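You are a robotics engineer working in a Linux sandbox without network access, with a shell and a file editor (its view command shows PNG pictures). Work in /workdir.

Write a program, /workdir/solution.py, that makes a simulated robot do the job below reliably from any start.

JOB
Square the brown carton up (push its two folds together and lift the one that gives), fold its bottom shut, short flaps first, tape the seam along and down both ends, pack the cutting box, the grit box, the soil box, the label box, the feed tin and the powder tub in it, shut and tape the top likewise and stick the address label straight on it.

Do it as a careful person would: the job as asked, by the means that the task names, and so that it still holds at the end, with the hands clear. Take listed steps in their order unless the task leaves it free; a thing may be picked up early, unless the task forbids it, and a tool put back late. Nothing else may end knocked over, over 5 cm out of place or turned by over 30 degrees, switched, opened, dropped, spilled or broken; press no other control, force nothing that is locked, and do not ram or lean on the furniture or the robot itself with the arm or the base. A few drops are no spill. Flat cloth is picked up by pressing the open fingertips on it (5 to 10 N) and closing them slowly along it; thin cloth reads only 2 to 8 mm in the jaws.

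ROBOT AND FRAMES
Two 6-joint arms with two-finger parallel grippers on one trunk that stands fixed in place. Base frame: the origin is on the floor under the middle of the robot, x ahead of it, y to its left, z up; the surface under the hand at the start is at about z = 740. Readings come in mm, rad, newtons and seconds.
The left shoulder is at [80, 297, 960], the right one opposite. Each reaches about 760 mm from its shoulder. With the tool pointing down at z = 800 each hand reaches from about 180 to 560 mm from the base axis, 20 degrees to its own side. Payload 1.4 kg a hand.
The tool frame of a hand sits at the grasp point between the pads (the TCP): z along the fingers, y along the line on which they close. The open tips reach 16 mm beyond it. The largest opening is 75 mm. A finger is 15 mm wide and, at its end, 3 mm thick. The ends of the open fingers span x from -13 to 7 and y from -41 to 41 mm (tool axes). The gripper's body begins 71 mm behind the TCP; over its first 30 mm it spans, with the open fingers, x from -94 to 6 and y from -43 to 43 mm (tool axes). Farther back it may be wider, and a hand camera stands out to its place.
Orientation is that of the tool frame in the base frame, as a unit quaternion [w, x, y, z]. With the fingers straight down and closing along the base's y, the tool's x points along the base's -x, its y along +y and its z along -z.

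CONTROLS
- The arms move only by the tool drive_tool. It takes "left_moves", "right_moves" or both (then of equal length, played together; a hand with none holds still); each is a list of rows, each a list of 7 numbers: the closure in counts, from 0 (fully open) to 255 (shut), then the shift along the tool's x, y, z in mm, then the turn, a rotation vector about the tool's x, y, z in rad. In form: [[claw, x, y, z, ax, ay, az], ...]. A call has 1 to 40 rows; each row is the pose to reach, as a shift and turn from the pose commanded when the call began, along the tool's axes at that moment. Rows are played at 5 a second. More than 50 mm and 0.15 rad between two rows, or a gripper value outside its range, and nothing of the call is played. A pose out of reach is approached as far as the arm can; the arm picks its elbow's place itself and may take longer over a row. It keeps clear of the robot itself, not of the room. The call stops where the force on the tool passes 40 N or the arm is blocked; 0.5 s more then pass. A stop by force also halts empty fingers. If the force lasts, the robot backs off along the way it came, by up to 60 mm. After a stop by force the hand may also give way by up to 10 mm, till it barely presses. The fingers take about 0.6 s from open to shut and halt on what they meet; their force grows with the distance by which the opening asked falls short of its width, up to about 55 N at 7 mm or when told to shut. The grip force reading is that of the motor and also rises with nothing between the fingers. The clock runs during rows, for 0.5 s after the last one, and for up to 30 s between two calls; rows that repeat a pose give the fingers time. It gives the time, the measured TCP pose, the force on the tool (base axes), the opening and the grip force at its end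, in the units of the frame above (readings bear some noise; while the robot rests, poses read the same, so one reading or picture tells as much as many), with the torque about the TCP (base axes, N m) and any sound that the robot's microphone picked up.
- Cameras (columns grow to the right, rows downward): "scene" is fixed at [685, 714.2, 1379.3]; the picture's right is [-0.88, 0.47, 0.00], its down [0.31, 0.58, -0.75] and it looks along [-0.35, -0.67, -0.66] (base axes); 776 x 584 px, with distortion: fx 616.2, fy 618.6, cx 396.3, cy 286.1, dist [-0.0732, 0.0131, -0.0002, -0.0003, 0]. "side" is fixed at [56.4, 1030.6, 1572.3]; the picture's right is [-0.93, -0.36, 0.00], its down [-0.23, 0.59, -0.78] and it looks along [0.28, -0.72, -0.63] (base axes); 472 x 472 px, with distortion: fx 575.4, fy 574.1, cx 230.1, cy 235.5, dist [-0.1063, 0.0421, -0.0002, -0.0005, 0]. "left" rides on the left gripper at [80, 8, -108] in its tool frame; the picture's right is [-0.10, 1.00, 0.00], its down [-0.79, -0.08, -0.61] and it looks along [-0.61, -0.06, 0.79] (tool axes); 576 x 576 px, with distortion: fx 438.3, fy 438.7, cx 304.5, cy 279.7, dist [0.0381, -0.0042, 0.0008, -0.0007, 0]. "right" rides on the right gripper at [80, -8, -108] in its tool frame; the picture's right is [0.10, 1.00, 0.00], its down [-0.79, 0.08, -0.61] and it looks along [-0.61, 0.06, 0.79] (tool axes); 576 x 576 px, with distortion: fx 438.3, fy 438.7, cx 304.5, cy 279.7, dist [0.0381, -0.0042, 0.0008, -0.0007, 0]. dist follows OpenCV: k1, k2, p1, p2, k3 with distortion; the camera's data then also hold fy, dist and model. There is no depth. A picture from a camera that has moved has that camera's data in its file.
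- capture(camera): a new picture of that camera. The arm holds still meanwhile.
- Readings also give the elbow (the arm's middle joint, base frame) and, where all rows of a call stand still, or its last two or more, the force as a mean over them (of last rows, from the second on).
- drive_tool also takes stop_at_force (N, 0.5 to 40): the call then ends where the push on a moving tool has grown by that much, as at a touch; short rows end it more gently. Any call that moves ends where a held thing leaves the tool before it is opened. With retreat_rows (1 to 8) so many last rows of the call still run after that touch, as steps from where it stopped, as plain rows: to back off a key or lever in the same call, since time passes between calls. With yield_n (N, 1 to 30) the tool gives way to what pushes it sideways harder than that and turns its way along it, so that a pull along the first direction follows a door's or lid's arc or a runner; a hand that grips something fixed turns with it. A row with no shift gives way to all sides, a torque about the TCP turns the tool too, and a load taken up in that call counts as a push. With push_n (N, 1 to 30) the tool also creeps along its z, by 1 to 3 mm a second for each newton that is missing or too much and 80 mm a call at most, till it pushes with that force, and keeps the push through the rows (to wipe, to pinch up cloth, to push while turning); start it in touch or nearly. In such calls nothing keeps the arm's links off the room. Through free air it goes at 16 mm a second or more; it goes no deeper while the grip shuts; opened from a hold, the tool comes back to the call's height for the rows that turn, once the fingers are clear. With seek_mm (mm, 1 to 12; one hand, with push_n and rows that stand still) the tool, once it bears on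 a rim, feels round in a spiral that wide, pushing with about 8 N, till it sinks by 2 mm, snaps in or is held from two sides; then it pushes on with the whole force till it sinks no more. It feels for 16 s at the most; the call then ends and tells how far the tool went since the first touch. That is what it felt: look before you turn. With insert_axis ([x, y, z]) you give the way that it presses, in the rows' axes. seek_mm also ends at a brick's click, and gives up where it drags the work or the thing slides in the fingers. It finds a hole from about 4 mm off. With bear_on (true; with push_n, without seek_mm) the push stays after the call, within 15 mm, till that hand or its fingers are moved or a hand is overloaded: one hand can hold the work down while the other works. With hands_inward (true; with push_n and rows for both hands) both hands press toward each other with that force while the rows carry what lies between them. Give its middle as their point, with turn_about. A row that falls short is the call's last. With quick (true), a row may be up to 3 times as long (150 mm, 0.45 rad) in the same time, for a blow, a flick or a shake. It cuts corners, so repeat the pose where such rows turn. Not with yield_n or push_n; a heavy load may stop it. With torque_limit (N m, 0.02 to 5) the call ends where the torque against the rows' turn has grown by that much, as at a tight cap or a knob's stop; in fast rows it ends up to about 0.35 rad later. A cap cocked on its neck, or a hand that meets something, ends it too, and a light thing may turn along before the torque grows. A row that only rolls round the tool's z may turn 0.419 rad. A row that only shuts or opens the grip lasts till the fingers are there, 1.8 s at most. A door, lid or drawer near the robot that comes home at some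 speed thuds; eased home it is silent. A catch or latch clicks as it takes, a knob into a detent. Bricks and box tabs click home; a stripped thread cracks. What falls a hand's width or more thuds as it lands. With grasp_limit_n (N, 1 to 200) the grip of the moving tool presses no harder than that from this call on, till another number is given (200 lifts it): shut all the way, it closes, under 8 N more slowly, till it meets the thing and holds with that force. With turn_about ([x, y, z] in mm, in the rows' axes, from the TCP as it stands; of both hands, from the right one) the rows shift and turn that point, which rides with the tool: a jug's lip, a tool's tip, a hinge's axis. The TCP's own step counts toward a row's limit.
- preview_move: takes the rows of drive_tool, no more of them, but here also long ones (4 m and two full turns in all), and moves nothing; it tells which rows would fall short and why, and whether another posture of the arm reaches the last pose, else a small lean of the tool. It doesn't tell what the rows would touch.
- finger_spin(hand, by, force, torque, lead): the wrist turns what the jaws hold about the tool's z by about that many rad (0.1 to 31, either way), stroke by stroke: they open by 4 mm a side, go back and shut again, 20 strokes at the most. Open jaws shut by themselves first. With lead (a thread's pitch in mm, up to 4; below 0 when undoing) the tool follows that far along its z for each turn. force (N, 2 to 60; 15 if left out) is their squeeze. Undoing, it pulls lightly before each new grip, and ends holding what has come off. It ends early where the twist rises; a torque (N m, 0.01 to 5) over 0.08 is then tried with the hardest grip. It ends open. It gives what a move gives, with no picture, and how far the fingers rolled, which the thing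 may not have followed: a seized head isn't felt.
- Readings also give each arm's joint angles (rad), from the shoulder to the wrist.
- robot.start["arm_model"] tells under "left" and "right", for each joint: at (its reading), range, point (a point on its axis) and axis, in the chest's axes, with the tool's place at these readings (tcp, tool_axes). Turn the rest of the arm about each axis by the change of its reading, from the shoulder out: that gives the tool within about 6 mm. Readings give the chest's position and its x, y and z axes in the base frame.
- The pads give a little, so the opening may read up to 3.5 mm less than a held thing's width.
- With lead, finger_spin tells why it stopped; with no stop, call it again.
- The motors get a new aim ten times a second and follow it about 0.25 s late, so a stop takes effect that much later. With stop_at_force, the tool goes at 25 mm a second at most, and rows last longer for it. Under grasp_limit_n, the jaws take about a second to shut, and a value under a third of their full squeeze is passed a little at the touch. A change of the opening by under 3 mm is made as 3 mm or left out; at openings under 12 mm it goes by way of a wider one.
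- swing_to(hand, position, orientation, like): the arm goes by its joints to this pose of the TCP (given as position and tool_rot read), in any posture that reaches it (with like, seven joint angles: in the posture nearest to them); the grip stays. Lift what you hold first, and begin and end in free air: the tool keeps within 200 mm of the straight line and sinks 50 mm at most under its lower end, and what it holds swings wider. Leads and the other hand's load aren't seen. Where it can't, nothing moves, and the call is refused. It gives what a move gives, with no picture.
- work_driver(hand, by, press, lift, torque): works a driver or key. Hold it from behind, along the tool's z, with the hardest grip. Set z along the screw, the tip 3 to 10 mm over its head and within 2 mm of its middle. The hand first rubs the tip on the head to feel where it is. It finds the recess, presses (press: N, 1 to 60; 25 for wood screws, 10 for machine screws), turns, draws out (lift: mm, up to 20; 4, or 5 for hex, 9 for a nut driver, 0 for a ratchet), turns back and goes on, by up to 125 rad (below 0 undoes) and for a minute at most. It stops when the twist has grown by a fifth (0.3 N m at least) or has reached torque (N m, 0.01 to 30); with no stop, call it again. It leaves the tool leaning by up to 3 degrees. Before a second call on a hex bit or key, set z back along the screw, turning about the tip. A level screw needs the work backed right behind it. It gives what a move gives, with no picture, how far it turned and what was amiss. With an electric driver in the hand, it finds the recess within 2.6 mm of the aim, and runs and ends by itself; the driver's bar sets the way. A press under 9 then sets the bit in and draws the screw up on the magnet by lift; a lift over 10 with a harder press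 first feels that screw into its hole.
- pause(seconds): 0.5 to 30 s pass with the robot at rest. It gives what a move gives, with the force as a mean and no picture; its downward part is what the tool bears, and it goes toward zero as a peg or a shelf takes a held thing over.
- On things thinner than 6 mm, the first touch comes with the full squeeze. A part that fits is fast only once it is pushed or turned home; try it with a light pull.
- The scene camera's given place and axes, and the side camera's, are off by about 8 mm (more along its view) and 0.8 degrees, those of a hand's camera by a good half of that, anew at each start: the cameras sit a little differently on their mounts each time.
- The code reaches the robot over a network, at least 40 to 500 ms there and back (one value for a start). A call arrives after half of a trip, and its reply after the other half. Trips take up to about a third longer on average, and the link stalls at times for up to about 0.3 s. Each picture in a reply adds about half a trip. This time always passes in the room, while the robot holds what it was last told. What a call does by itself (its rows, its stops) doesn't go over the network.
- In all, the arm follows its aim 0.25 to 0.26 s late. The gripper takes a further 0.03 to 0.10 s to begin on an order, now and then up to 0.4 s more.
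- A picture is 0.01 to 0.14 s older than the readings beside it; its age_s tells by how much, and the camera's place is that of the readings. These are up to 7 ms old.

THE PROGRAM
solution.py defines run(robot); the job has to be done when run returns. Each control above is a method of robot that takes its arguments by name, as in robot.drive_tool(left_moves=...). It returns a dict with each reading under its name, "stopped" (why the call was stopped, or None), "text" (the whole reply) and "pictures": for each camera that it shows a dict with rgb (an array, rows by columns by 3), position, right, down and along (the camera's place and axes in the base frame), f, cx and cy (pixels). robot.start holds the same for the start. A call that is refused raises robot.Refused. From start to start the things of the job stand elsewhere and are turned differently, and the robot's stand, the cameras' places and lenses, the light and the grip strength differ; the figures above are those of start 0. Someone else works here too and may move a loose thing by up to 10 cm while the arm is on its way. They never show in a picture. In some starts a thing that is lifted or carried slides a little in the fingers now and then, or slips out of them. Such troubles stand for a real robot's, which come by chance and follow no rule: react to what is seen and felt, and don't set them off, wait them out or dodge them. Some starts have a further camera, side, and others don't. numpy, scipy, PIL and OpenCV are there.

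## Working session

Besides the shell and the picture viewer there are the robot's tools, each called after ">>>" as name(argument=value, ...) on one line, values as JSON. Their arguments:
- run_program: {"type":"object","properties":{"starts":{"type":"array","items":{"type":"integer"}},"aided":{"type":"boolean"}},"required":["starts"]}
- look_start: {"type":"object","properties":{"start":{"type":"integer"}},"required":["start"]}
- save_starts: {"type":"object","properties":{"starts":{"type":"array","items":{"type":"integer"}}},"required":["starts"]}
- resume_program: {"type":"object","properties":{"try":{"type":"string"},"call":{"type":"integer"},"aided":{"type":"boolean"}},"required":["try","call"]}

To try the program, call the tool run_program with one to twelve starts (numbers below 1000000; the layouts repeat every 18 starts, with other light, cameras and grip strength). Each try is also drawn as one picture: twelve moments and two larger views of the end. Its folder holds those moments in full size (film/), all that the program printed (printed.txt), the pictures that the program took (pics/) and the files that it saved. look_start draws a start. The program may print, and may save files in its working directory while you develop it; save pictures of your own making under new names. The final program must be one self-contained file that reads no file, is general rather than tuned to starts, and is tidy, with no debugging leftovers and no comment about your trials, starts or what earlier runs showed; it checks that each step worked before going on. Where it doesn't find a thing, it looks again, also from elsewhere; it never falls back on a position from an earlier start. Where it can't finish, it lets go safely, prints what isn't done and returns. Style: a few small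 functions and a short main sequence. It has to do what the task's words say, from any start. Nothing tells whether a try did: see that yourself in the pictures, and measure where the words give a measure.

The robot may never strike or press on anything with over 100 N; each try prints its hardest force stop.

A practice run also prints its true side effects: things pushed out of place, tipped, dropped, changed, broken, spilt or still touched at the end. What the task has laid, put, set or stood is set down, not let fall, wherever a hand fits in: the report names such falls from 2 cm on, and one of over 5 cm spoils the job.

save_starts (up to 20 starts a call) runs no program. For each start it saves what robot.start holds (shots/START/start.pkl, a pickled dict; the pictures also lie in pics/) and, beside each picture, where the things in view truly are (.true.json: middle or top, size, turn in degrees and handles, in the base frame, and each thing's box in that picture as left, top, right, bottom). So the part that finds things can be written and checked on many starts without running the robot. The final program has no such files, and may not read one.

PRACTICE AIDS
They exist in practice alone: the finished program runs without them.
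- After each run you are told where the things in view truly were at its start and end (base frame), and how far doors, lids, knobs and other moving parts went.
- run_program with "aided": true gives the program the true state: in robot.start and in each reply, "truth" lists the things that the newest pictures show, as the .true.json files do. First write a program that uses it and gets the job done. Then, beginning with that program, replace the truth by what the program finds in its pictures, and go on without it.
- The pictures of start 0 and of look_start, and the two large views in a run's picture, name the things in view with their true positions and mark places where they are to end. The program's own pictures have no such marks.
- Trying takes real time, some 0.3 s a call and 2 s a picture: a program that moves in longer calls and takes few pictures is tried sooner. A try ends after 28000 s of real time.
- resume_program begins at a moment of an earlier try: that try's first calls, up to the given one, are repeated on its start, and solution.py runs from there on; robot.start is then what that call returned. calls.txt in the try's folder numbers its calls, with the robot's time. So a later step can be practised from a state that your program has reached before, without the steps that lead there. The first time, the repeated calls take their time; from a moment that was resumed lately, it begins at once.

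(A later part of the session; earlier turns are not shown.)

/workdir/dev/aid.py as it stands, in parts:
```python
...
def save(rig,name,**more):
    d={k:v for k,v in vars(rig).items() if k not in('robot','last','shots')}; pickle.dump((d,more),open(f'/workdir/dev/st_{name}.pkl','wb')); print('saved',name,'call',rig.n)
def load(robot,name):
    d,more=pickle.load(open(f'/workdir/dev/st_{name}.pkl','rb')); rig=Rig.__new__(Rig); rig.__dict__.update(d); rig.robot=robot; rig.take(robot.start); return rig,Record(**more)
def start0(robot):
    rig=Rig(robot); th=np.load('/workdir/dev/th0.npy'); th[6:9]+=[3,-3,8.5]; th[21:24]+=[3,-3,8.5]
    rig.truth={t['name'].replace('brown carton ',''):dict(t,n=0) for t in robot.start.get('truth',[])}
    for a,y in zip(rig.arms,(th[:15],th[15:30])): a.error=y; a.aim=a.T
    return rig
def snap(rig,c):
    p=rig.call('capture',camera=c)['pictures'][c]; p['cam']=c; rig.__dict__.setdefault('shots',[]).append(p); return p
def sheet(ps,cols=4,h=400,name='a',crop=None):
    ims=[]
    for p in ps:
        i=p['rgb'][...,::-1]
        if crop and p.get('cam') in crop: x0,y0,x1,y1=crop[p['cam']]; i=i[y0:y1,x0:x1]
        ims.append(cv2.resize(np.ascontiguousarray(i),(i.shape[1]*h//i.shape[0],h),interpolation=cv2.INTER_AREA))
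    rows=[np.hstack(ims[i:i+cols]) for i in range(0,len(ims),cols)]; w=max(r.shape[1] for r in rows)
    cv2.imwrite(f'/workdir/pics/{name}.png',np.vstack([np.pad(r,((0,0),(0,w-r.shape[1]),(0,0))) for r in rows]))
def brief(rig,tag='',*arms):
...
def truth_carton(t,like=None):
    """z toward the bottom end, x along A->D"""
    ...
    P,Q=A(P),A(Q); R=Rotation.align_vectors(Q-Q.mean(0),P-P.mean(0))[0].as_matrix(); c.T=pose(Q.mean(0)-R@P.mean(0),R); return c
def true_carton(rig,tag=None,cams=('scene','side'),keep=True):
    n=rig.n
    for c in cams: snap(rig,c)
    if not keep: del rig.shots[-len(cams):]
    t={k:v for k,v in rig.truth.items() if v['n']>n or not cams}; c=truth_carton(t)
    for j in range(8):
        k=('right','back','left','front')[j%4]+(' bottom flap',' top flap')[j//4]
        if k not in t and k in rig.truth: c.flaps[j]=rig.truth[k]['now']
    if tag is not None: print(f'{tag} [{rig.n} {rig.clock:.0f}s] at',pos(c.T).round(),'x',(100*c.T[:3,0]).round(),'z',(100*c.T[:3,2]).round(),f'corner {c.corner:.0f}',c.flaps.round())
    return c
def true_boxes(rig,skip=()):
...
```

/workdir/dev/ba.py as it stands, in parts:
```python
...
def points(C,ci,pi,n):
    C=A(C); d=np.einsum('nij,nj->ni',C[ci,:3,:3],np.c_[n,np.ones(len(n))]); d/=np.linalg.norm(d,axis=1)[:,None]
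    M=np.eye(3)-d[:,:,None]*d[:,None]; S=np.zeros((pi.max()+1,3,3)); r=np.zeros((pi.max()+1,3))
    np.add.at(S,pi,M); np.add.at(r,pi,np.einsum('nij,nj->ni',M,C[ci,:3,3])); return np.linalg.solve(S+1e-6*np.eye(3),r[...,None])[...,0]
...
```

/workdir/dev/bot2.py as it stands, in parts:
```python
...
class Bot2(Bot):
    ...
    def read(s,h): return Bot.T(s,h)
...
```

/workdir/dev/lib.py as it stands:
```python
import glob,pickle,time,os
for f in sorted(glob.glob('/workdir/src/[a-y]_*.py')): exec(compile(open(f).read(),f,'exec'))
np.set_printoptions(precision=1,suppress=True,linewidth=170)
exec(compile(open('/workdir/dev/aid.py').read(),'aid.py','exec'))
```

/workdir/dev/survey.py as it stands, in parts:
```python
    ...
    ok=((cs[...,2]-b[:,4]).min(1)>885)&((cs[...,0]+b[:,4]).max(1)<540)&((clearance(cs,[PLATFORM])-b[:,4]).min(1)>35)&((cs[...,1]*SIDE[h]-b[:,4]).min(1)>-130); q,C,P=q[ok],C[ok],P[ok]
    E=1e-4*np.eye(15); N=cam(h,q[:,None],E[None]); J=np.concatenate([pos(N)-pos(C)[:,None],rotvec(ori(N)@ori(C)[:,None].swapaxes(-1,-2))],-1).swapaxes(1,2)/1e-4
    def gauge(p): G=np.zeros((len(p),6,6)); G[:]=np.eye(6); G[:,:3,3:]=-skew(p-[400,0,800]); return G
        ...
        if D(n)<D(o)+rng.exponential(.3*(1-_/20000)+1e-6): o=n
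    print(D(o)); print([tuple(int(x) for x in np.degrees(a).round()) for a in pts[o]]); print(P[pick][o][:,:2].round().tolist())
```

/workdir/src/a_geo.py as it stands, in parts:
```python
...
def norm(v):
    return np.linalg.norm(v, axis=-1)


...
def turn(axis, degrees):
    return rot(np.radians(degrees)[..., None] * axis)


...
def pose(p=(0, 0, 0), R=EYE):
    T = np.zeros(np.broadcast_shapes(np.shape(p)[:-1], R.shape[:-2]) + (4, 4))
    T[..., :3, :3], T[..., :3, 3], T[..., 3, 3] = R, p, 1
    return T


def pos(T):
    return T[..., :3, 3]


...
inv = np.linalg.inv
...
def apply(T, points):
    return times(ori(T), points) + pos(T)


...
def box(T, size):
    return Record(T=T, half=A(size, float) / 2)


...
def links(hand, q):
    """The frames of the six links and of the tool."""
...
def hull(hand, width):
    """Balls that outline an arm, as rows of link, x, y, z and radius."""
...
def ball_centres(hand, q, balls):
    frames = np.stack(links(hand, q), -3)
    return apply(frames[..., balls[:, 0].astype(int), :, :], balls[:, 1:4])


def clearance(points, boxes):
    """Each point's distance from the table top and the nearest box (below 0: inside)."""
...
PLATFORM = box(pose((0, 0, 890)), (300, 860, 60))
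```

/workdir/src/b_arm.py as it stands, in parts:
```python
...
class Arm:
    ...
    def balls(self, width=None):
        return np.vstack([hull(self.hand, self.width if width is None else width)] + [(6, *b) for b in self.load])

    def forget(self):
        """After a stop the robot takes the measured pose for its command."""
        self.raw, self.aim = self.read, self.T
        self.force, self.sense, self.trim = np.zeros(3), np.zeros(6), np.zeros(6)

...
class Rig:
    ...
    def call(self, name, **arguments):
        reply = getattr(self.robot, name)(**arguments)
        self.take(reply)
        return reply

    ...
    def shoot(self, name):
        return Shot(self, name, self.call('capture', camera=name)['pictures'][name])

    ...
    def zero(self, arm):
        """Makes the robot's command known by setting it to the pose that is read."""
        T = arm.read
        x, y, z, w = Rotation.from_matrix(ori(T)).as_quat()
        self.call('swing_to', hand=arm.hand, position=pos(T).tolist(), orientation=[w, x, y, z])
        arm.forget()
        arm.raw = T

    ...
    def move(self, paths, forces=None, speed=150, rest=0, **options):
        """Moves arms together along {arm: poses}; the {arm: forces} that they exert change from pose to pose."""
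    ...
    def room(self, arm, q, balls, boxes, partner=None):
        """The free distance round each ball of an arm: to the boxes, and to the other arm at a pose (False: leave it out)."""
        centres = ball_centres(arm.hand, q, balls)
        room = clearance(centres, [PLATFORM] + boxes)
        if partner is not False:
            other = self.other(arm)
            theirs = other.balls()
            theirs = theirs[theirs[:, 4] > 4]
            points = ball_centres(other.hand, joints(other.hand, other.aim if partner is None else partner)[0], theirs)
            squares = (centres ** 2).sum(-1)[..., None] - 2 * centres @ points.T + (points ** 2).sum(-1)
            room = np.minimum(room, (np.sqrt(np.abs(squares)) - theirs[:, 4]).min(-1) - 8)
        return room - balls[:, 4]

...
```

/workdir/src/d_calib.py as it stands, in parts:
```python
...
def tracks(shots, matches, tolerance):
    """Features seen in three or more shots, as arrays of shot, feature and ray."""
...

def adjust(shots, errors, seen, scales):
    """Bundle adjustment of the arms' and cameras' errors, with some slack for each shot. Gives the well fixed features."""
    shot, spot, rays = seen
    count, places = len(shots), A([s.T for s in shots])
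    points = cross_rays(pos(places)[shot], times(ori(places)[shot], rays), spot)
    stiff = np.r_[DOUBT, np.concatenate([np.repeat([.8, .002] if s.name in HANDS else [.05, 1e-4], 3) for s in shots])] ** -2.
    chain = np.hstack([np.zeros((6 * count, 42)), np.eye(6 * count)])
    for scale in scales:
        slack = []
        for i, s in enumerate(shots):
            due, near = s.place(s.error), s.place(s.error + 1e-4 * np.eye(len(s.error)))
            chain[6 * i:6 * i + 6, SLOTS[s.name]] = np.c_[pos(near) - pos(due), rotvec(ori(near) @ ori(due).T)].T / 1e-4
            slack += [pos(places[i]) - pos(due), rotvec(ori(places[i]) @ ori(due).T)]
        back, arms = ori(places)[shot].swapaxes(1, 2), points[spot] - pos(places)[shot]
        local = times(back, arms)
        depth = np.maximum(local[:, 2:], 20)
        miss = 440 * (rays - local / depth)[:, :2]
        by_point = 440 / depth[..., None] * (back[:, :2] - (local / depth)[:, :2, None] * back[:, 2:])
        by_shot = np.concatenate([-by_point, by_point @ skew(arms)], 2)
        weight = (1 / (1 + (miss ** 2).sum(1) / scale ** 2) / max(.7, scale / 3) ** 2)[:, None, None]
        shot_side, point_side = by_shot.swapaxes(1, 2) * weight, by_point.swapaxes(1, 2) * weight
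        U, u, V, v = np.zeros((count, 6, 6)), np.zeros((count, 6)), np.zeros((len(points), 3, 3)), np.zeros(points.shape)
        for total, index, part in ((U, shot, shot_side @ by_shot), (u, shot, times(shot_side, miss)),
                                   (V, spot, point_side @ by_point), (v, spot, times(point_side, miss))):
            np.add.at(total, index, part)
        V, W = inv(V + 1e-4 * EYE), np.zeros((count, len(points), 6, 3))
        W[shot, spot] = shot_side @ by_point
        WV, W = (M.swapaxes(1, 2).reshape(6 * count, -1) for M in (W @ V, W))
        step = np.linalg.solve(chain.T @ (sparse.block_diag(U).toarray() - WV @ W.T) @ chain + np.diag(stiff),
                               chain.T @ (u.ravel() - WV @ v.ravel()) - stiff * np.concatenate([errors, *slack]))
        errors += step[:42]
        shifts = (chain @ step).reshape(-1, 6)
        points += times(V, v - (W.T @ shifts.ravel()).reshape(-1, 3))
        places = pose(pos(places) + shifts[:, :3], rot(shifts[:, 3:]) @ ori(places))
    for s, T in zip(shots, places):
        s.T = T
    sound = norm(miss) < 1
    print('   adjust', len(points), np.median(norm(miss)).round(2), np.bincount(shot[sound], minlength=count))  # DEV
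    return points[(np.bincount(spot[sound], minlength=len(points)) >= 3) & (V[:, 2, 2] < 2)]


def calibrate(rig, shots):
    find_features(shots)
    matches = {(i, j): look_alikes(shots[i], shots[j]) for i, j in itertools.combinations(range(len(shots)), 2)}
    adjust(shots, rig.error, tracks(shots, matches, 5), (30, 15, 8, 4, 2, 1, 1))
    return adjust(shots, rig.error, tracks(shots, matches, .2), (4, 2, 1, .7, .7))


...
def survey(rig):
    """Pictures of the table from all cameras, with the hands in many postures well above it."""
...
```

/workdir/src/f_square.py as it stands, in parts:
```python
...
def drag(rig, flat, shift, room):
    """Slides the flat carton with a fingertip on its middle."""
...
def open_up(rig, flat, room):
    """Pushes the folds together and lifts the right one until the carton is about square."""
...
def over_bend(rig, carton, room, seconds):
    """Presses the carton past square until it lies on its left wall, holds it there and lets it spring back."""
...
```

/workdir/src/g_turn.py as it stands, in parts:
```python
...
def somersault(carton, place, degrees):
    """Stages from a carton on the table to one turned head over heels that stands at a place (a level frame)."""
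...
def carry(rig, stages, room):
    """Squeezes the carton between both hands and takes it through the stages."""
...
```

```bash
cd /workdir; cat dev/log.txt
```

```text
  > 22 ["right hand out of reach, approached as far as the arm can: row 18 (row 18: the arm would meet the robot's body; short by 4.0 mm and 0.14 rad)"]
  > 25 ["right hand out of reach, approached as far as the arm can: row 2 (row 2: the arm would meet the robot's body; short by 8.0 mm and 0.087 rad)"]
  > 22 ["right hand out of reach, approached as far as the arm can: row 18 (row 18: the arm would meet the robot's body; short by 5.0 mm and 0.14 rad)"]
  > 25 ["right hand out of reach, approached as far as the arm can: row 2 (row 2: the arm would meet the robot's body; short by 9.0 mm and 0.105 rad)"]
  > 47 ["left hand out of reach, approached as far as the arm can: row 10 (row 10: the arm would meet the robot's body; short by 2.0 mm and 0.087 rad)"]
Traceback (most recent call last):
  File "solution.py", line 6, in run
    import exp; exp.run(robot)
                ~~~~~~~^^^^^^^
  File "/workdir/dev/exp.py", line 4, in run
    shots=survey(rig); print(rig.clock,rig.n,time.time()-t0)
  File "/workdir/src/d_calib.py", line 173, in survey
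    rig.travel(arm, links(arm.hand, q)[-1], unknown, speed=260, rest=1)
    ~~~~~~~~~~^^^^^^^^^^^^^^^^^^^^^^^^^^^^^^^^^^^^^^^^^^^^^^^^^^^^^^^^^
  File "/workdir/src/b_arm.py", line 226, in travel
    return self.move({arm: path}, speed=speed, rest=rest)
           ~~~~~~~~~^^^^^^^^^^^^^^^^^^^^^^^^^^^^^^^^^^^^^
  File "/workdir/src/b_arm.py", line 141, in move
    return self.send(commands, **options)
           ~~~~~~~~~^^^^^^^^^^^^^^^^^^^^^
  File "/workdir/src/b_arm.py", line 119, in send
    arm.forget() if reply['stopped'] else self.zero(arm)
                                          ~~~~~~~~~^^^^^
  File "/workdir/src/b_arm.py", line 97, in zero
    self.call('swing_to', hand=arm.hand, position=pos(T).tolist(), orientation=[w, x, y, z])
    ~~~~~~~~~^^^^^^^^^^^^^^^^^^^^^^^^^^^^^^^^^^^^^^^^^^^^^^^^^^^^^^^^^^^^^^^^^^^^^^^^^^^^^^^
  File "aid.py", line 4, in call
    exec(compile(open('/workdir/dev/aid.py').read(),'aid.py','exec'))
                                  ^^^^^^^^^^^^^^^^^
  File "/workdir/src/b_arm.py", line 80, in call
    reply = getattr(self.robot, name)(**arguments)
Refused: it found no way there; nothing moved
  > 47 ["left hand out of reach, approached as far as the arm can: row 10 (row 10: the arm would meet the robot's body; short by 2.0 mm and 0.087 rad)"]
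Traceback (most recent call last):
  File "solution.py", line 6, in run
    import exp; exp.run(robot)
                ~~~~~~~^^^^^^^
  File "/workdir/dev/exp.py", line 4, in run
    shots=survey(rig); print(rig.clock,rig.n,time.time()-t0)
  File "/workdir/src/d_calib.py", line 173, in survey
    rig.travel(arm, links(arm.hand, q)[-1], unknown, speed=260, rest=1)
    ~~~~~~~~~~^^^^^^^^^^^^^^^^^^^^^^^^^^^^^^^^^^^^^^^^^^^^^^^^^^^^^^^^^
  File "/workdir/src/b_arm.py", line 226, in travel
    return self.move({arm: path}, speed=speed, rest=rest)
           ~~~~~~~~~^^^^^^^^^^^^^^^^^^^^^^^^^^^^^^^^^^^^^
  File "/workdir/src/b_arm.py", line 141, in move
    return self.send(commands, **options)
           ~~~~~~~~~^^^^^^^^^^^^^^^^^^^^^
  File "/workdir/src/b_arm.py", line 119, in send
    arm.forget() if reply['stopped'] else self.zero(arm)
                                          ~~~~~~~~~^^^^^
  File "/workdir/src/b_arm.py", line 97, in zero
    self.call('swing_to', hand=arm.hand, position=pos(T).tolist(), orientation=[w, x, y, z])
    ~~~~~~~~~^^^^^^^^^^^^^^^^^^^^^^^^^^^^^^^^^^^^^^^^^^^^^^^^^^^^^^^^^^^^^^^^^^^^^^^^^^^^^^^
  File "aid.py", line 4, in call
    exec(compile(open('/workdir/dev/aid.py').read(),'aid.py','exec'))
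                                  ^^^^^^^^^^^^^^^^^
  File "/workdir/src/b_arm.py", line 80, in call
    reply = getattr(self.robot, name)(**arguments)
Refused: it found no way there; nothing moved
```

```bash
cd /workdir; sed -n '20,27p;44,48p' runs/037_start0/calls.txt | cut -c1-200; cd dev; python3 - <<'E'
from lib import *
for h in HANDS:
    Q=np.radians(SURVEY[h]); b=hull(h,75); hand=b[:,0]>=4
    for i in range(len(Q)-1):
        q=np.linspace(Q[i],Q[i+1],20); c=ball_centres(h,q,b)[:,hand]; r=b[hand,4]
        col=(np.hypot(np.hypot(c[...,0]-60,c[...,1]-300*SIDE[h]),np.maximum(0,c[...,2]-980))-r).min(1)
        L=links(h,q)[1]; loc=apply(inv(L)[:,None],c); up=(np.hypot(np.hypot(loc[...,0],loc[...,1]),loc[...,2]-np.clip(loc[...,2],0,264))-r).min(1)
        L=links(h,q)[2]; loc=apply(inv(L)[:,None],c[:,2:]); fo=(np.hypot(np.hypot(loc[...,2]-60,loc[...,1]),loc[...,0]-np.clip(loc[...,0],40,245))-r[2:]).min(1)
        print(h,i+1,SURVEY[h][i+1],'column',col.min().round(),col[-1].round(),'upper',up.min().round(),up[-1].round(),'fore',fo.min().round(),'plat',(clearance(c,[PLATFORM])-r).min().round())
E
```

```text
20 29.6 s drive_tool
21 29.7 s capture
22 34.0 s drive_tool
23 34.8 s swing_to
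24 34.9 s capture
25 36.0 s drive_tool
26 36.9 s swing_to
27 37.0 s capture
44 66.5 s capture
45 69.8 s drive_tool
46 69.9 s capture
47 72.5 s drive_tool
left 1 (-56, 16, 105, 31, 1, -69) column 307.0 341.0 upper 233.0 270.0 fore 126.0 plat 56.0
left 2 (-44, 35, 85, 70, 51, 9) column 251.0 271.0 upper 157.0 157.0 fore 109.0 plat 39.0
left 3 (-52, 31, 103, 64, 53, 66) column 269.0 269.0 upper 157.0 217.0 fore 85.0 plat 105.0
left 4 (-15, 16, 92, 70, -17, 80) column 269.0 279.0 upper 217.0 226.0 fore 85.0 plat 105.0
left 5 (-41, 6, 137, 14, 57, 106) column 233.0 233.0 upper 213.0 213.0 fore 79.0 plat 103.0
left 6 (-63, -3, 133, 56, 57, 101) column 158.0 158.0 upper 141.0 141.0 fore 78.0 plat 52.0
left 7 (-47, -57, 140, 64, 14, 63) column 70.0 70.0 upper 68.0 68.0 fore 78.0 plat 52.0
left 8 (8, -54, 133, 75, -5, -90) column 29.0 75.0 upper 22.0 76.0 fore 117.0 plat 32.0
left 9 (7, -11, 151, 0, -38, -103) column 75.0 189.0 upper 76.0 173.0 fore 97.0 plat 63.0
left 10 (32, 2, 137, 45, -59, -104) column 165.0 165.0 upper 148.0 148.0 fore 77.0 plat 81.0
left 11 (22, 34, 98, 74, -58, -88) column 165.0 268.0 upper 148.0 209.0 fore 76.0 plat 81.0
right 1 (27, 32, 81, 70, 17, 103) column 325.0 325.0 upper 236.0 236.0 fore 114.0 plat 153.0
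right 2 (34, 35, 86, 42, 42, 63) column 325.0 367.0 upper 236.0 244.0 fore 96.0 plat 156.0
right 3 (49, 41, 44, 75, -16, -51) column 338.0 417.0 upper 207.0 218.0 fore 96.0 plat 146.0
right 4 (38, 41, 62, 75, 10, -97) column 378.0 378.0 upper 218.0 230.0 fore 116.0 plat 159.0
right 5 (47, 43, 78, 65, -62, -56) column 359.0 359.0 upper 197.0 197.0 fore 80.0 plat 152.0
right 6 (59, 15, 122, -5, -25, -106) column 323.0 323.0 upper 197.0 272.0 fore 80.0 plat 108.0
right 7 (64, 3, 134, 14, -46, -72) column 250.0 250.0 upper 221.0 221.0 fore 90.0 plat 55.0
right 8 (44, 0, 140, 53, -57, -83) column 134.0 134.0 upper 118.0 118.0 fore 78.0 plat 40.0
right 9 (-22, -55, 139, 64, 11, 78) column 31.0 79.0 upper 24.0 77.0 fore 78.0 plat 33.0
right 10 (-29, 14, 134, 39, 68, 83) column 79.0 192.0 upper 77.0 178.0 fore 66.0 plat 69.0
right 11 (-22, 12, 121, 72, 52, 26) column 175.0 175.0 upper 114.0 114.0 fore 66.0 plat 95.0
```

```bash
cd /workdir; python3 - <<'E'
s=open('/workdir/src/b_arm.py').read()
s=s.replace("""        room = clearance(centres, [PLATFORM] + boxes)
        if partner""","""        room = clearance(centres, [PLATFORM, *COLUMNS] + boxes)
        local = apply(inv(links(arm.hand, q)[1])[..., None, :, :], centres)
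        own = norm(local - np.clip(local[..., 2:], 0, 264) * Z) - 45
        room = np.where(balls[:, 0] > 3, np.minimum(room, own), room)
        if partner""")
s=s.replace("""        self.call('swing_to', hand=arm.hand, position=pos(T).tolist(), orientation=[w, x, y, z])
        arm.forget()
        arm.raw = T
""","""        try:
            self.call('swing_to', hand=arm.hand, position=pos(T).tolist(), orientation=[w, x, y, z])
            arm.unsure = False
        except self.robot.Refused:
            arm.unsure = True
        arm.forget()
        arm.raw = T
""")
s=s.replace("""        return self.move({arm: path}, speed=speed, rest=rest)
""","""        stopped = self.move({arm: path}, speed=speed, rest=rest)
        if arm.unsure:
            self.zero(arm)
            stopped = self.move({arm: goal})
        return stopped
""")
open('/workdir/src/b_arm.py','w').write(s)
s=open('/workdir/src/a_geo.py').read()
s+="COLUMNS = [box(pose((60, y, 950)), (90, 90, 70)) for y in (-300, 300)]\n"
open('/workdir/src/a_geo.py','w').write(s)
s=open('/workdir/dev/survey.py').read()
s=s.replace("    E=1e-4*np.eye(15)","    loc=apply(inv(links(h,q)[1])[:,None],ball_centres(h,q,b)[:,b[:,0]>3]); ok=(norm(loc-np.clip(loc[...,2:],0,264)*Z)-b[b[:,0]>3,4]).min(1)>125; q,C,P=q[ok],C[ok],P[ok]\n    E=1e-4*np.eye(15)")
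s=s.replace("print([tuple(int(x) for x in np.degrees(a).round()) for a in pts[o]]);","OUT[h]=tuple(tuple(int(x) for x in np.degrees(a).round()) for a in pts[o]);").replace("rng=np","OUT={}; rng=np")
s+='''
import re,textwrap
t=open('/workdir/src/d_calib.py').read(); a=t.index('SURVEY = '); z=t.index('def park')
def fmt(v,pad): return '('+(',\\n'+' '*pad).join(', '.join(map(str,v[i:i+3])) for i in range(0,12,3))+')'
open('/workdir/src/d_calib.py','w').write(t[:a]+"SURVEY = {'left': "+fmt(OUT['left'],19)+",\\n          'right': "+fmt(OUT['right'],20)+"}\\n\\n\\n"+t[z:])
'''
open('/workdir/dev/survey.py','w').write(s)
E
cd dev; python3 survey.py; grep -A8 "^SURVEY" ../src/d_calib.py; rm -f log.txt
```

```text
left 1999 1.4268297623350186
16.977237148684413
[[335.0, 246.0], [419.0, 64.0], [426.0, 97.0], [338.0, 406.0], [388.0, -149.0], [511.0, 74.0], [366.0, 69.0], [419.0, 329.0], [582.0, 266.0], [555.0, 328.0], [466.0, 309.0], [469.0, 264.0]]
right 1909 1.3956599889713306
16.621524167603518
[[370.0, -2.0], [527.0, -96.0], [478.0, -62.0], [390.0, -429.0], [392.0, -442.0], [499.0, -35.0], [518.0, 164.0], [631.0, -254.0], [360.0, 166.0], [536.0, 123.0], [360.0, 133.0], [532.0, -91.0]]
SURVEY = {'left': ((6, 23, 97, 75, -13, -91), (22, 34, 98, 74, -58, -88), (24, -2, 149, 24, -59, -93),
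                   (-17, -24, 123, 72, 18, -103), (-56, 16, 105, 31, 1, -69), (-39, 48, 53, 75, 20, 36),
                   (-15, 16, 92, 70, -17, 80), (29, -18, 114, 69, -12, 79), (-23, -21, 156, -3, 28, 92),
                   (-41, 6, 137, 14, 57, 106), (-63, -3, 133, 56, 57, 101), (-52, 31, 103, 64, 53, 66)),
          'right': ((52, -22, 134, 38, -3, 85), (0, -9, 147, 3, 34, 82), (-29, 14, 134, 39, 68, 83),
                    (-22, 26, 86, 73, 1, 79), (33, 14, 118, 65, -50, -74), (64, 3, 134, 14, -46, -72),
                    (59, 15, 122, -5, -25, -106), (47, 43, 78, 65, -62, -56), (41, 28, 68, 66, 15, -91),
                    (49, 41, 44, 75, -16, -51), (21, 32, 88, 60, 47, 36), (43, 27, 78, 64, -20, 86))}
```

>>> run_program(starts=[0,18], aided=true)

```text
start 0: the program ran to its end; ended at 84 s after 55 calls; force stops 0; side effects: none; picture: runs/038_start0/film.png
truly, at the start (base frame, mm): brown carton middle [429.0, 21.0, 742.0], turned -90.0 degrees; cutting box middle [272.0, 385.0, 760.0], turned 95.0 degrees; brown carton inside top [384.0, 21.0, 828.0], turned -90.0 degrees; grit box middle [316.0, 240.0, 759.0], turned 174.0 degrees; soil box middle [412.0, 363.0, 760.0], turned -18.0 degrees; label box middle [443.0, 209.0, 752.0], turned 26.0 degrees; feed tin middle [526.0, 367.0, 759.0], turned 14.0 degrees; powder tub middle [561.0, 184.0, 760.0], turned 93.0 degrees; address label middle [611.0, -191.0, 815.0], turned -98.0 degrees; brown carton front bottom flap middle [335.0, 22.0, 742.0], turned to 0.0 degrees (shut 90.0, open 0.0); brown carton left bottom flap middle [339.0, 57.0, 749.0], turned to 0.0 degrees (shut 90.0, open 0.0); brown carton back bottom flap middle [334.0, -148.0, 752.0], turned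 to 0.0 degrees (shut 90.0, open 0.0); brown carton left wall middle [429.0, 56.0, 749.0], turned to 2.0 degrees (shut 90.0, open 0.0); brown carton back wall middle [428.0, -149.0, 752.0], turned to 178.0 degrees (shut 90.0, open 0.0); brown carton left top flap middle [519.0, 56.0, 749.0], turned to 0.0 degrees (shut 90.0, open 0.0); brown carton front top flap middle [523.0, 21.0, 742.0], turned to 0.0 degrees (shut 90.0, open 0.0)
truly, at the end (base frame, mm): brown carton middle [429.0, 21.0, 742.0], turned -90.0 degrees; cutting box middle [272.0, 385.0, 760.0], turned 95.0 degrees; brown carton inside top [384.0, 21.0, 828.0], turned -90.0 degrees; grit box middle [316.0, 240.0, 759.0], turned 174.0 degrees; soil box middle [412.0, 363.0, 760.0], turned -18.0 degrees; label box middle [443.0, 209.0, 752.0], turned 26.0 degrees; feed tin middle [526.0, 367.0, 759.0], turned 14.0 degrees; powder tub middle [561.0, 184.0, 760.0], turned 93.0 degrees; address label middle [611.0, -191.0, 815.0], turned -98.0 degrees; green tape gun middle [395.0, -446.0, 769.0], turned 19.0 degrees; brown carton back bottom flap middle [334.0, -148.0, 752.0], turned to 0.0 degrees (shut 90.0, open 0.0); brown carton back wall middle [428.0, -149.0, 752.0], turned to 178.0 degrees (shut 90.0, open 0.0); brown carton left bottom flap middle [339.0, 57.0, 749.0], turned to 0.0 degrees (shut 90.0, open 0.0)
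truly, parts that move: brown carton front bottom flap turns from 90 (shut) to 0 (open) degrees: 0 at the start, 0 to 0 on the way, 0 at the end; brown carton left bottom flap turns from 90 (shut) to 0 (open) degrees: 0 at the start, 0 to 0 on the way, 0 at the end; brown carton back bottom flap turns from 90 (shut) to 0 (open) degrees: 0 at the start, 0 to 0 on the way, 0 at the end; brown carton left wall turns from 90 (shut) to 0 (open) degrees: 2 at the start, 2 to 2 on the way, 2 at the end; brown carton back wall turns from 90 (shut) to 0 (open) degrees: 178 at the start, 178 to 178 on the way, 178 at the end; brown carton left top flap turns from 90 (shut) to 0 (open) degrees: 0 at the start, 0 to 0 on the way, 0 at the end; brown carton front top flap turns from 90 (shut) to 0 (open) degrees: 0 at the start, 0 to 0 on the way, 0 at the end; brown carton right bottom flap turns from 90 (shut) to 0 (open) degrees: -0 at the start, -0 to -0 on the way, -0 at the end

start 18: the program ran to its end; ended at 103 s after 55 calls; force stops 0; side effects: none; picture: runs/038_start18/film.png
truly, at the start (base frame, mm): brown carton middle [429.0, 21.0, 742.0], turned -90.0 degrees; cutting box middle [272.0, 385.0, 760.0], turned 95.0 degrees; brown carton inside top [384.0, 21.0, 828.0], turned -90.0 degrees; grit box middle [316.0, 240.0, 759.0], turned 174.0 degrees; soil box middle [412.0, 363.0, 760.0], turned -18.0 degrees; label box middle [443.0, 209.0, 752.0], turned 26.0 degrees; feed tin middle [526.0, 367.0, 759.0], turned 14.0 degrees; powder tub middle [561.0, 184.0, 760.0], turned 93.0 degrees; address label middle [611.0, -191.0, 815.0], turned -98.0 degrees; brown carton front bottom flap middle [335.0, 22.0, 742.0], turned to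 0.0 degrees (shut 90.0, open 0.0); brown carton left bottom flap middle [339.0, 57.0, 749.0], turned to 0.0 degrees (shut 90.0, open 0.0); brown carton back bottom flap middle [334.0, -148.0, 752.0], turned to 0.0 degrees (shut 90.0, open 0.0); brown carton right bottom flap middle [338.0, -183.0, 745.0], turned to -0.0 degrees (shut 90.0, open 0.0); brown carton left wall middle [429.0, 56.0, 749.0], turned to 2.0 degrees (shut 90.0, open 0.0); brown carton back wall middle [428.0, -149.0, 752.0], turned to 178.0 degrees (shut 90.0, open 0.0); brown carton right wall middle [428.0, -184.0, 745.0], turned to 2.0 degrees (shut 90.0, open 0.0)
truly, at the end (base frame, mm): brown carton middle [429.0, 21.0, 742.0], turned -90.0 degrees; cutting box middle [272.0, 385.0, 760.0], turned 95.0 degrees; brown carton inside top [384.0, 21.0, 828.0], turned -90.0 degrees; grit box middle [316.0, 240.0, 759.0], turned 174.0 degrees; soil box middle [412.0, 363.0, 760.0], turned -18.0 degrees; label box middle [443.0, 209.0, 752.0], turned 26.0 degrees; feed tin middle [526.0, 367.0, 759.0], turned 14.0 degrees; powder tub middle [561.0, 184.0, 760.0], turned 93.0 degrees; address label middle [611.0, -191.0, 815.0], turned -98.0 degrees; green tape gun middle [395.0, -446.0, 769.0], turned 19.0 degrees; brown carton right bottom flap middle [338.0, -183.0, 745.0], turned to -0.0 degrees (shut 90.0, open 0.0); brown carton back bottom flap middle [334.0, -148.0, 752.0], turned to 0.0 degrees (shut 90.0, open 0.0); brown carton right wall middle [428.0, -184.0, 745.0], turned to 2.0 degrees (shut 90.0, open 0.0); brown carton back wall middle [428.0, -149.0, 752.0], turned to 178.0 degrees (shut 90.0, open 0.0); brown carton left bottom flap middle [339.0, 57.0, 749.0], turned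 to 0.0 degrees (shut 90.0, open 0.0)
truly, parts that move: brown carton front bottom flap turns from 90 (shut) to 0 (open) degrees: 0 at the start, 0 to 0 on the way, 0 at the end; brown carton left bottom flap turns from 90 (shut) to 0 (open) degrees: 0 at the start, 0 to 0 on the way, 0 at the end; brown carton back bottom flap turns from 90 (shut) to 0 (open) degrees: 0 at the start, 0 to 0 on the way, 0 at the end; brown carton right bottom flap turns from 90 (shut) to 0 (open) degrees: -0 at the start, -0 to -0 on the way, -0 at the end; brown carton left wall turns from 90 (shut) to 0 (open) degrees: 2 at the start, 2 to 2 on the way, 2 at the end; brown carton back wall turns from 90 (shut) to 0 (open) degrees: 178 at the start, 178 to 178 on the way, 178 at the end; brown carton right wall turns from 90 (shut) to 0 (open) degrees: 2 at the start, 2 to 2 on the way, 2 at the end; brown carton back top flap turns from 90 (shut) to 0 (open) degrees: 0 at the start, 0 to 0 on the way, 0 at the end
```

```bash
cd /workdir; cat dev/log.txt
```

```text
83.9 55 45.07332634925842
key 6850
101.3 55 49.252676486968994
key 7086
```

```bash
cd /workdir/dev; cat > tcal.py <<'E'
from lib import *
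import sys
np.set_printoptions(precision=2)
for key in sys.argv[1:]:
    shots,truth,err=pickle.load(open(f'sv_{key}.pkl','rb')); rig=Record(error=err)
    for s in shots: s.error=err[SLOTS[s.name]]
    t=time.time(); P=calibrate(rig,shots); print(key,time.time()-t,len(P))
    for h in HANDS: y=err[SLOTS[h]]; print(h,np.degrees(y[:6]),y[6:12],np.degrees(y[12:]))
    print(np.histogram(P[:,2],np.arange(720,800,2))[0])
    for name,t in truth.items():
        if name.endswith(' box') or name=='address label':
            top=A(t['centre'])+[0,0,t['size'][2]/2]; D=(P-top)@turn(Z,float(t['yaw'])); k=(np.abs(D)<[t['size'][0]/2-6,t['size'][1]/2-6,14]).all(1)
            if k.sum()>5: print(name,k.sum(),np.median(D[k,2]).round(1),end='; ')
    print()
sheet(shots,7,230)
E
python3 tcal.py 6850 7086; python3 -c "
import numpy as np; np.set_printoptions(precision=2,suppress=True); t=np.load('th0.npy')
for y in t[:15],t[15:30]: print(np.degrees(y[:6]),y[6:12],np.degrees(y[12:]))"
```

```text
   adjust 488 0.29 [101  84  38   0   0 176 133  18  87 159  84  79  80  40 111  46  20  41   0  71 116 110  63 110  20  61]
   adjust 585 0.33 [111  81  46   0   0 177 130  30  98 159 103  77  89  57 116  55  24  57   9 100 130 125  85 120  43  75]
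6850 6.2987189292907715 392
left [ 0.63  0.49 -0.05  0.6  -0.83  0.54] [ 4.58 -1.49 -0.95  1.99 -0.42 -1.67] [-0.35 -0.19  0.01]
right [ 0.91  0.33  0.16 -4.26 -0.63  3.58] [-10.    -4.15   1.63  -1.57  -5.51   0.18] [0.01 0.18 0.12]
[ 0  0  0  0  2  0  4  1  4  4  5  9 14  9  3  3  5 27 28  4  4  6  9  5  5  9 55 17  7  4  3  2  3  2  3  2  2  2  3]
cutting box 6 -3.5; grit box 48 -4.9; soil box 17 -6.3; label box 41 -7.9; 
   adjust 523 0.27 [ 85  87  54   0   0 188 139  10 105 173  91  70 123  60 124  50   2  33   0  87 105 116  91 117  27 101]
   adjust 617 0.28 [104  95  78   0   0 199 155  22 117 171 113  76 128  76 134  64  14  40   2  99 105 124  99 123  54 112]
7086 5.467580556869507 435
left [ 0.55  0.55 -0.09  0.59 -0.87  0.85] [ 4.61  0.12  1.71 -2.03 -3.27 -0.74] [-0.1   0.38  0.05]
right [ 0.76  0.36  0.14 -4.31 -0.62  3.  ] [-12.17  -3.77   4.42   0.79  -2.89   6.53] [-0.21  0.48  0.08]
[ 0  0  0  0  1  1  0  0  2  4  5 10 11  9  7  5  2  4 17 46  4  4  3 11  2  3  7 63 37 15  4  1  2  3  2  0  3  2  3]
cutting box 12 -1.1; grit box 74 -2.5; soil box 20 -4.5; label box 50 -5.7; address label 10 -9.8; 
[ 0.76  0.55  0.11  0.48 -0.95  0.6 ] [ 2.71 -2.74 -0.54  2.52 -0.6  -1.56] [-0.46 -0.2   0.02]
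[ 0.85  0.64 -0.11 -4.27 -0.64  3.52] [-12.05  -5.59   0.42  -0.45  -5.73  -1.41] [-0.06 -0.02  0.12]Traceback (most recent call last):
  File "/workdir/dev/tcal.py", line 15, in <module>
    sheet(shots,7,230)
    ~~~~~^^^^^^^^^^^^^
  File "aid.py", line 25, in sheet
    i=p['rgb'][...,::-1]
      ~^^^^^^^
TypeError: 'Shot' object is not subscriptable
```

View /workdir/pics/a.png

```text
The path /workdir/pics/a.png does not exist. Please provide a valid path.
```

```bash
cd /workdir; python3 - <<'E'
s=open('/workdir/src/d_calib.py').read()
s=s.replace('''def adjust(shots, errors, seen, scales):
    """Bundle adjustment of the arms' and cameras' errors, with some slack for each shot. Gives the well fixed features."""
''','''LEVELS = TABLE + A([0, 12, 24, 38, 40, 75])     # the table, the flat carton, the boxes' tops, the label
LEVEL_DOUBT = A([1.5, 3, 1.2, 1.2, 1.2, 1.5])


def levels_of(points):
    """For each feature the known level surface that it lies on, and how sure that is."""
    tilts = A(list(itertools.product(np.arange(-.036, .037, .004), np.arange(-.018, .019, .003), np.arange(-18, 19))))
    heights = np.c_[points[:, :2] - (450, 100), np.ones(len(points))]
    near = np.exp(-((np.arange(700, 860)[:, None] + .5 - LEVELS) / (LEVEL_DOUBT + .8)) ** 2 / 2) / (LEVEL_DOUBT + .8)
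    crowd = (norm(points[:, None] - points) < 30).sum(1)
    bins = np.clip(points[:, 2] + tilts @ heights.T - 700, 0, 159).astype(int)
    best = (near.max(1)[bins] @ crowd ** -.5 * np.exp(-norm(tilts / (.09, .04, 45)) ** 2)).argmax()
    print('   level', tilts[best] * (1000, 1000, 1))  # DEV
    level = near.argmax(1)[bins[best]]
    return LEVELS[level], (near.max(1)[bins[best]] > .15) / LEVEL_DOUBT[level] ** 2 / crowd ** .5


def adjust(shots, errors, seen, scales, level=False):
    """Bundle adjustment of the arms' and cameras' errors, with some slack for each shot."""
''')
s=s.replace('''    for scale in scales:
        slack = []''','''    heights, sure = levels_of(points) if level else (0, 0)
    for scale in scales:
        slack = []''')
s=s.replace('''        V, W = inv(V''','''        V[:, 2, 2] += sure
        v[:, 2] += sure * (heights - points[:, 2])
        V, W = inv(V''')
s=s.replace('''    return points[(np.bincount(spot[sound], minlength=len(points)) >= 3) & (V[:, 2, 2] < 2)]
''','''    return points[(np.bincount(spot[sound], minlength=len(points)) >= 3) & (V[:, 2, 2] < 2)]  # DEV
''')
s=s.replace('''    return adjust(shots, rig.error, tracks(shots, matches, .2), (4, 2, 1, .7, .7))''','''    seen = tracks(shots, matches, .2)
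    adjust(shots, rig.error, seen, (4, 2, 1, .7))
    return adjust(shots, rig.error, seen, (4, 2, 1, .7, .7), level=True)''')
open('/workdir/src/d_calib.py','w').write(s)
s=open('/workdir/dev/aid.py').read()
s=s.replace("i=p['rgb'][...,::-1]","i=p.rgb[...,::-1]").replace("if crop and p.get('cam') in crop: x0,y0,x1,y1=crop[p['cam']]","if crop and p.name in crop: x0,y0,x1,y1=crop[p.name]")
s=s.replace("p=rig.call('capture',camera=c)['pictures'][c]; p['cam']=c;","p=rig.shoot(c);")
s=s.replace("cv2.imwrite(f'/workdir/pics/{name}.png'","os.makedirs('/workdir/pics',exist_ok=True); cv2.imwrite(f'/workdir/pics/{name}.png'")
open('/workdir/dev/aid.py','w').write(s)
E
cd dev; python3 tcal.py 6850 7086
```

```text
   adjust 488 0.29 [101  84  38   0   0 176 133  18  87 159  84  79  80  40 111  46  20  41   0  71 116 110  63 110  20  61]
   adjust 585 0.36 [110  81  45   0   0 173 128  29  98 160 101  77  88  55 116  55  24  57   9 101 130 124  85 118  42  75]
   level [16. -3.  8.]
   adjust 585 0.34 [112  83  44   0   0 175 128  29  99 162  99  75  88  57 115  53  23  53   9  96 132 124  83 119  43  75]
6850 6.525547027587891 402
left [ 0.58  0.06 -0.06  0.63 -0.88  0.5 ] [ 5.55 -2.14  4.39  2.21 -0.38 -1.66] [-0.37 -0.12  0.01]
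right [ 0.79  0.13  0.13 -4.24 -0.8   3.3 ] [-9.93 -4.37  8.8  -1.76 -4.91  0.8 ] [0.09 0.23 0.11]
[ 0  0  0  0  0  0  0  0  0  3  4  3  3  3  6  2 20  9  5  2  5 35 23  1  2  6  5  7  7 45 38  6  3  3  4  5  1  3  1]
cutting box 6 2.1; grit box 48 1.7; soil box 21 0.5; label box 47 -0.2; 
   adjust 523 0.27 [ 85  87  54   0   0 188 139  10 105 173  91  70 123  60 124  50   2  33   0  87 105 116  91 117  27 101]
   adjust 617 0.3 [104  95  78   0   0 198 155  22 116 173 113  77 128  75 134  65  13  40   2  98 105 124  99 121  55 111]
   level [ 4. -6.  5.]
   adjust 617 0.29 [105  95  76   0   0 199 154  22 117 173 113  76 129  75 133  62  14  40   2  95 105 123  98 120  55 112]
7086 5.9664154052734375 441
left [ 0.53  0.3  -0.1   0.62 -0.93  0.78] [ 5.32 -0.48  4.74 -1.99 -3.19 -0.54] [-0.08  0.42  0.05]
right [ 0.71  0.35  0.09 -4.28 -0.75  2.82] [-11.74  -4.11   9.35   0.61  -2.52   6.97] [-0.17  0.5   0.08]
[ 0  0  0  0  0  0  1  1  0  0  1  5  5 10  4 11 11  5  3  5  1 61  7  1  3  8  6  2  7 84 24  8  4  2  2  2  4  0  1]
cutting box 11 1.6; grit box 75 1.2; soil box 21 -1.0; label box 59 -1.2; address label 10 -2.8; 
```

View /workdir/pics/a.png

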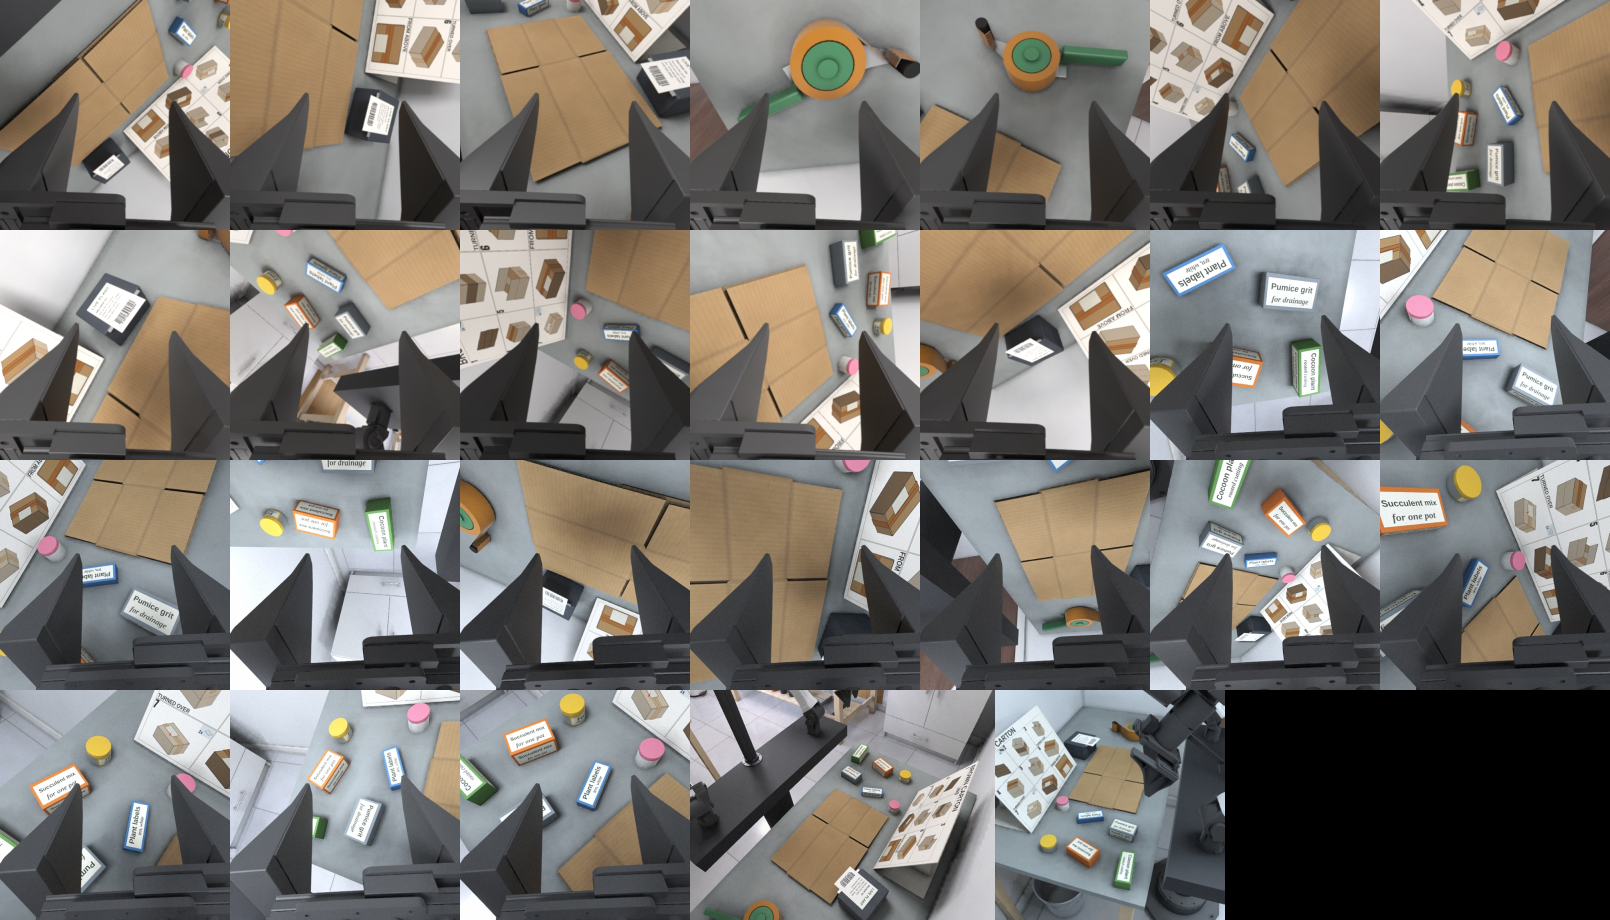

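```bash
cd /workdir/dev; cat >> tcal.py <<'E'
E
python3 - <<'E'
s=open('tcal.py').read()
s=s.replace("    print()\n","    print()\n    np.save(f\"cal_{int(truth['brown carton']['centre'][0])}_{int(truth['brown carton']['centre'][1])}.npy\",err)\n")
open('tcal.py','w').write(s)
s=open('aid.py').read()
a=s.index('def start0'); z=s.index('def snap')
s=s[:a]+'''def begin(robot):
    rig=Rig(robot); rig.truth={t['name'].replace('brown carton ',''):dict(t,n=0) for t in robot.start.get('truth',[])}
    c=rig.truth['brown carton']['centre']; rig.error[:]=np.load(f'/workdir/dev/cal_{int(c[0])}_{int(c[1])}.npy'); rig.error[30:]=0
    rig.key=int(round(robot.start['pictures']['scene']['position'][0]*10))
    from_shots=[t for t in ALL_TRUTH if norm(A(t['brown carton']['centre'])-c)<2][0]
    for k,v in from_shots.items(): rig.truth.setdefault(k,dict(v,n=0))
    for a in rig.arms: a.aim=a.T
    return rig
def truth_of(s):
    import json; t={}
    for f in glob.glob(f'/workdir/shots/{s}/pics/*.true.json'): t.update({x['name'].replace('brown carton ',''):x for x in json.load(open(f))['things']})
    return t
ALL_TRUTH=[t for t in map(truth_of,range(18)) if 'brown carton' in t]
'''+s[z:]
s=s.replace("rig.__dict__.update(d); rig.robot=robot;","rig.__dict__.update(d); rig.robot=robot; rig.errors={n:rig.error[k] for n,k in SLOTS.items()}; [setattr(a,'error',rig.errors[a.hand]) for a in rig.arms];")
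s=s.replace("def true_carton(rig,tag=None,cams=('scene','side'),keep=True):\n    n=rig.n","def true_carton(rig,tag=None,cams=None,keep=True):\n    n=rig.n; cams=rig.fixed if cams is None else cams")
open('aid.py','w').write(s)
E
python3 tcal.py 6850 >/dev/null; ls cal_*; cat > ../solution.py <<'E'
import sys; sys.path.insert(0,'/workdir/dev')
def run(robot):
    import contextlib, traceback, os
    with open(f'/workdir/dev/log_{os.getpid()}.txt','a',buffering=1) as f, contextlib.redirect_stdout(f):
        try:
            import exp; exp.run(robot)
        except Exception: traceback.print_exc(file=f)
E
cat > exp.py <<'E'
from lib import *
def run(robot):
    rig=begin(robot); print('key',rig.key); flat=truth_carton(rig.truth); room=true_boxes(rig)
    drag(rig,flat,-35*X,room); flat=true_carton(rig,'dragged')
    open_up(rig,flat,room); c=true_carton(rig,'open'); over_bend(rig,c,room,1); c=true_carton(rig,'lie'); save(rig,f'lie{rig.key}',c=c,room=room)
    carry(rig,somersault(c,pose((400,-20,0)),90),room); c=true_carton(rig,'stood'); save(rig,f'stood{rig.key}',c=c,room=room)
E
rm -f log*.txt
```

```text
cal_429_21.npy
```

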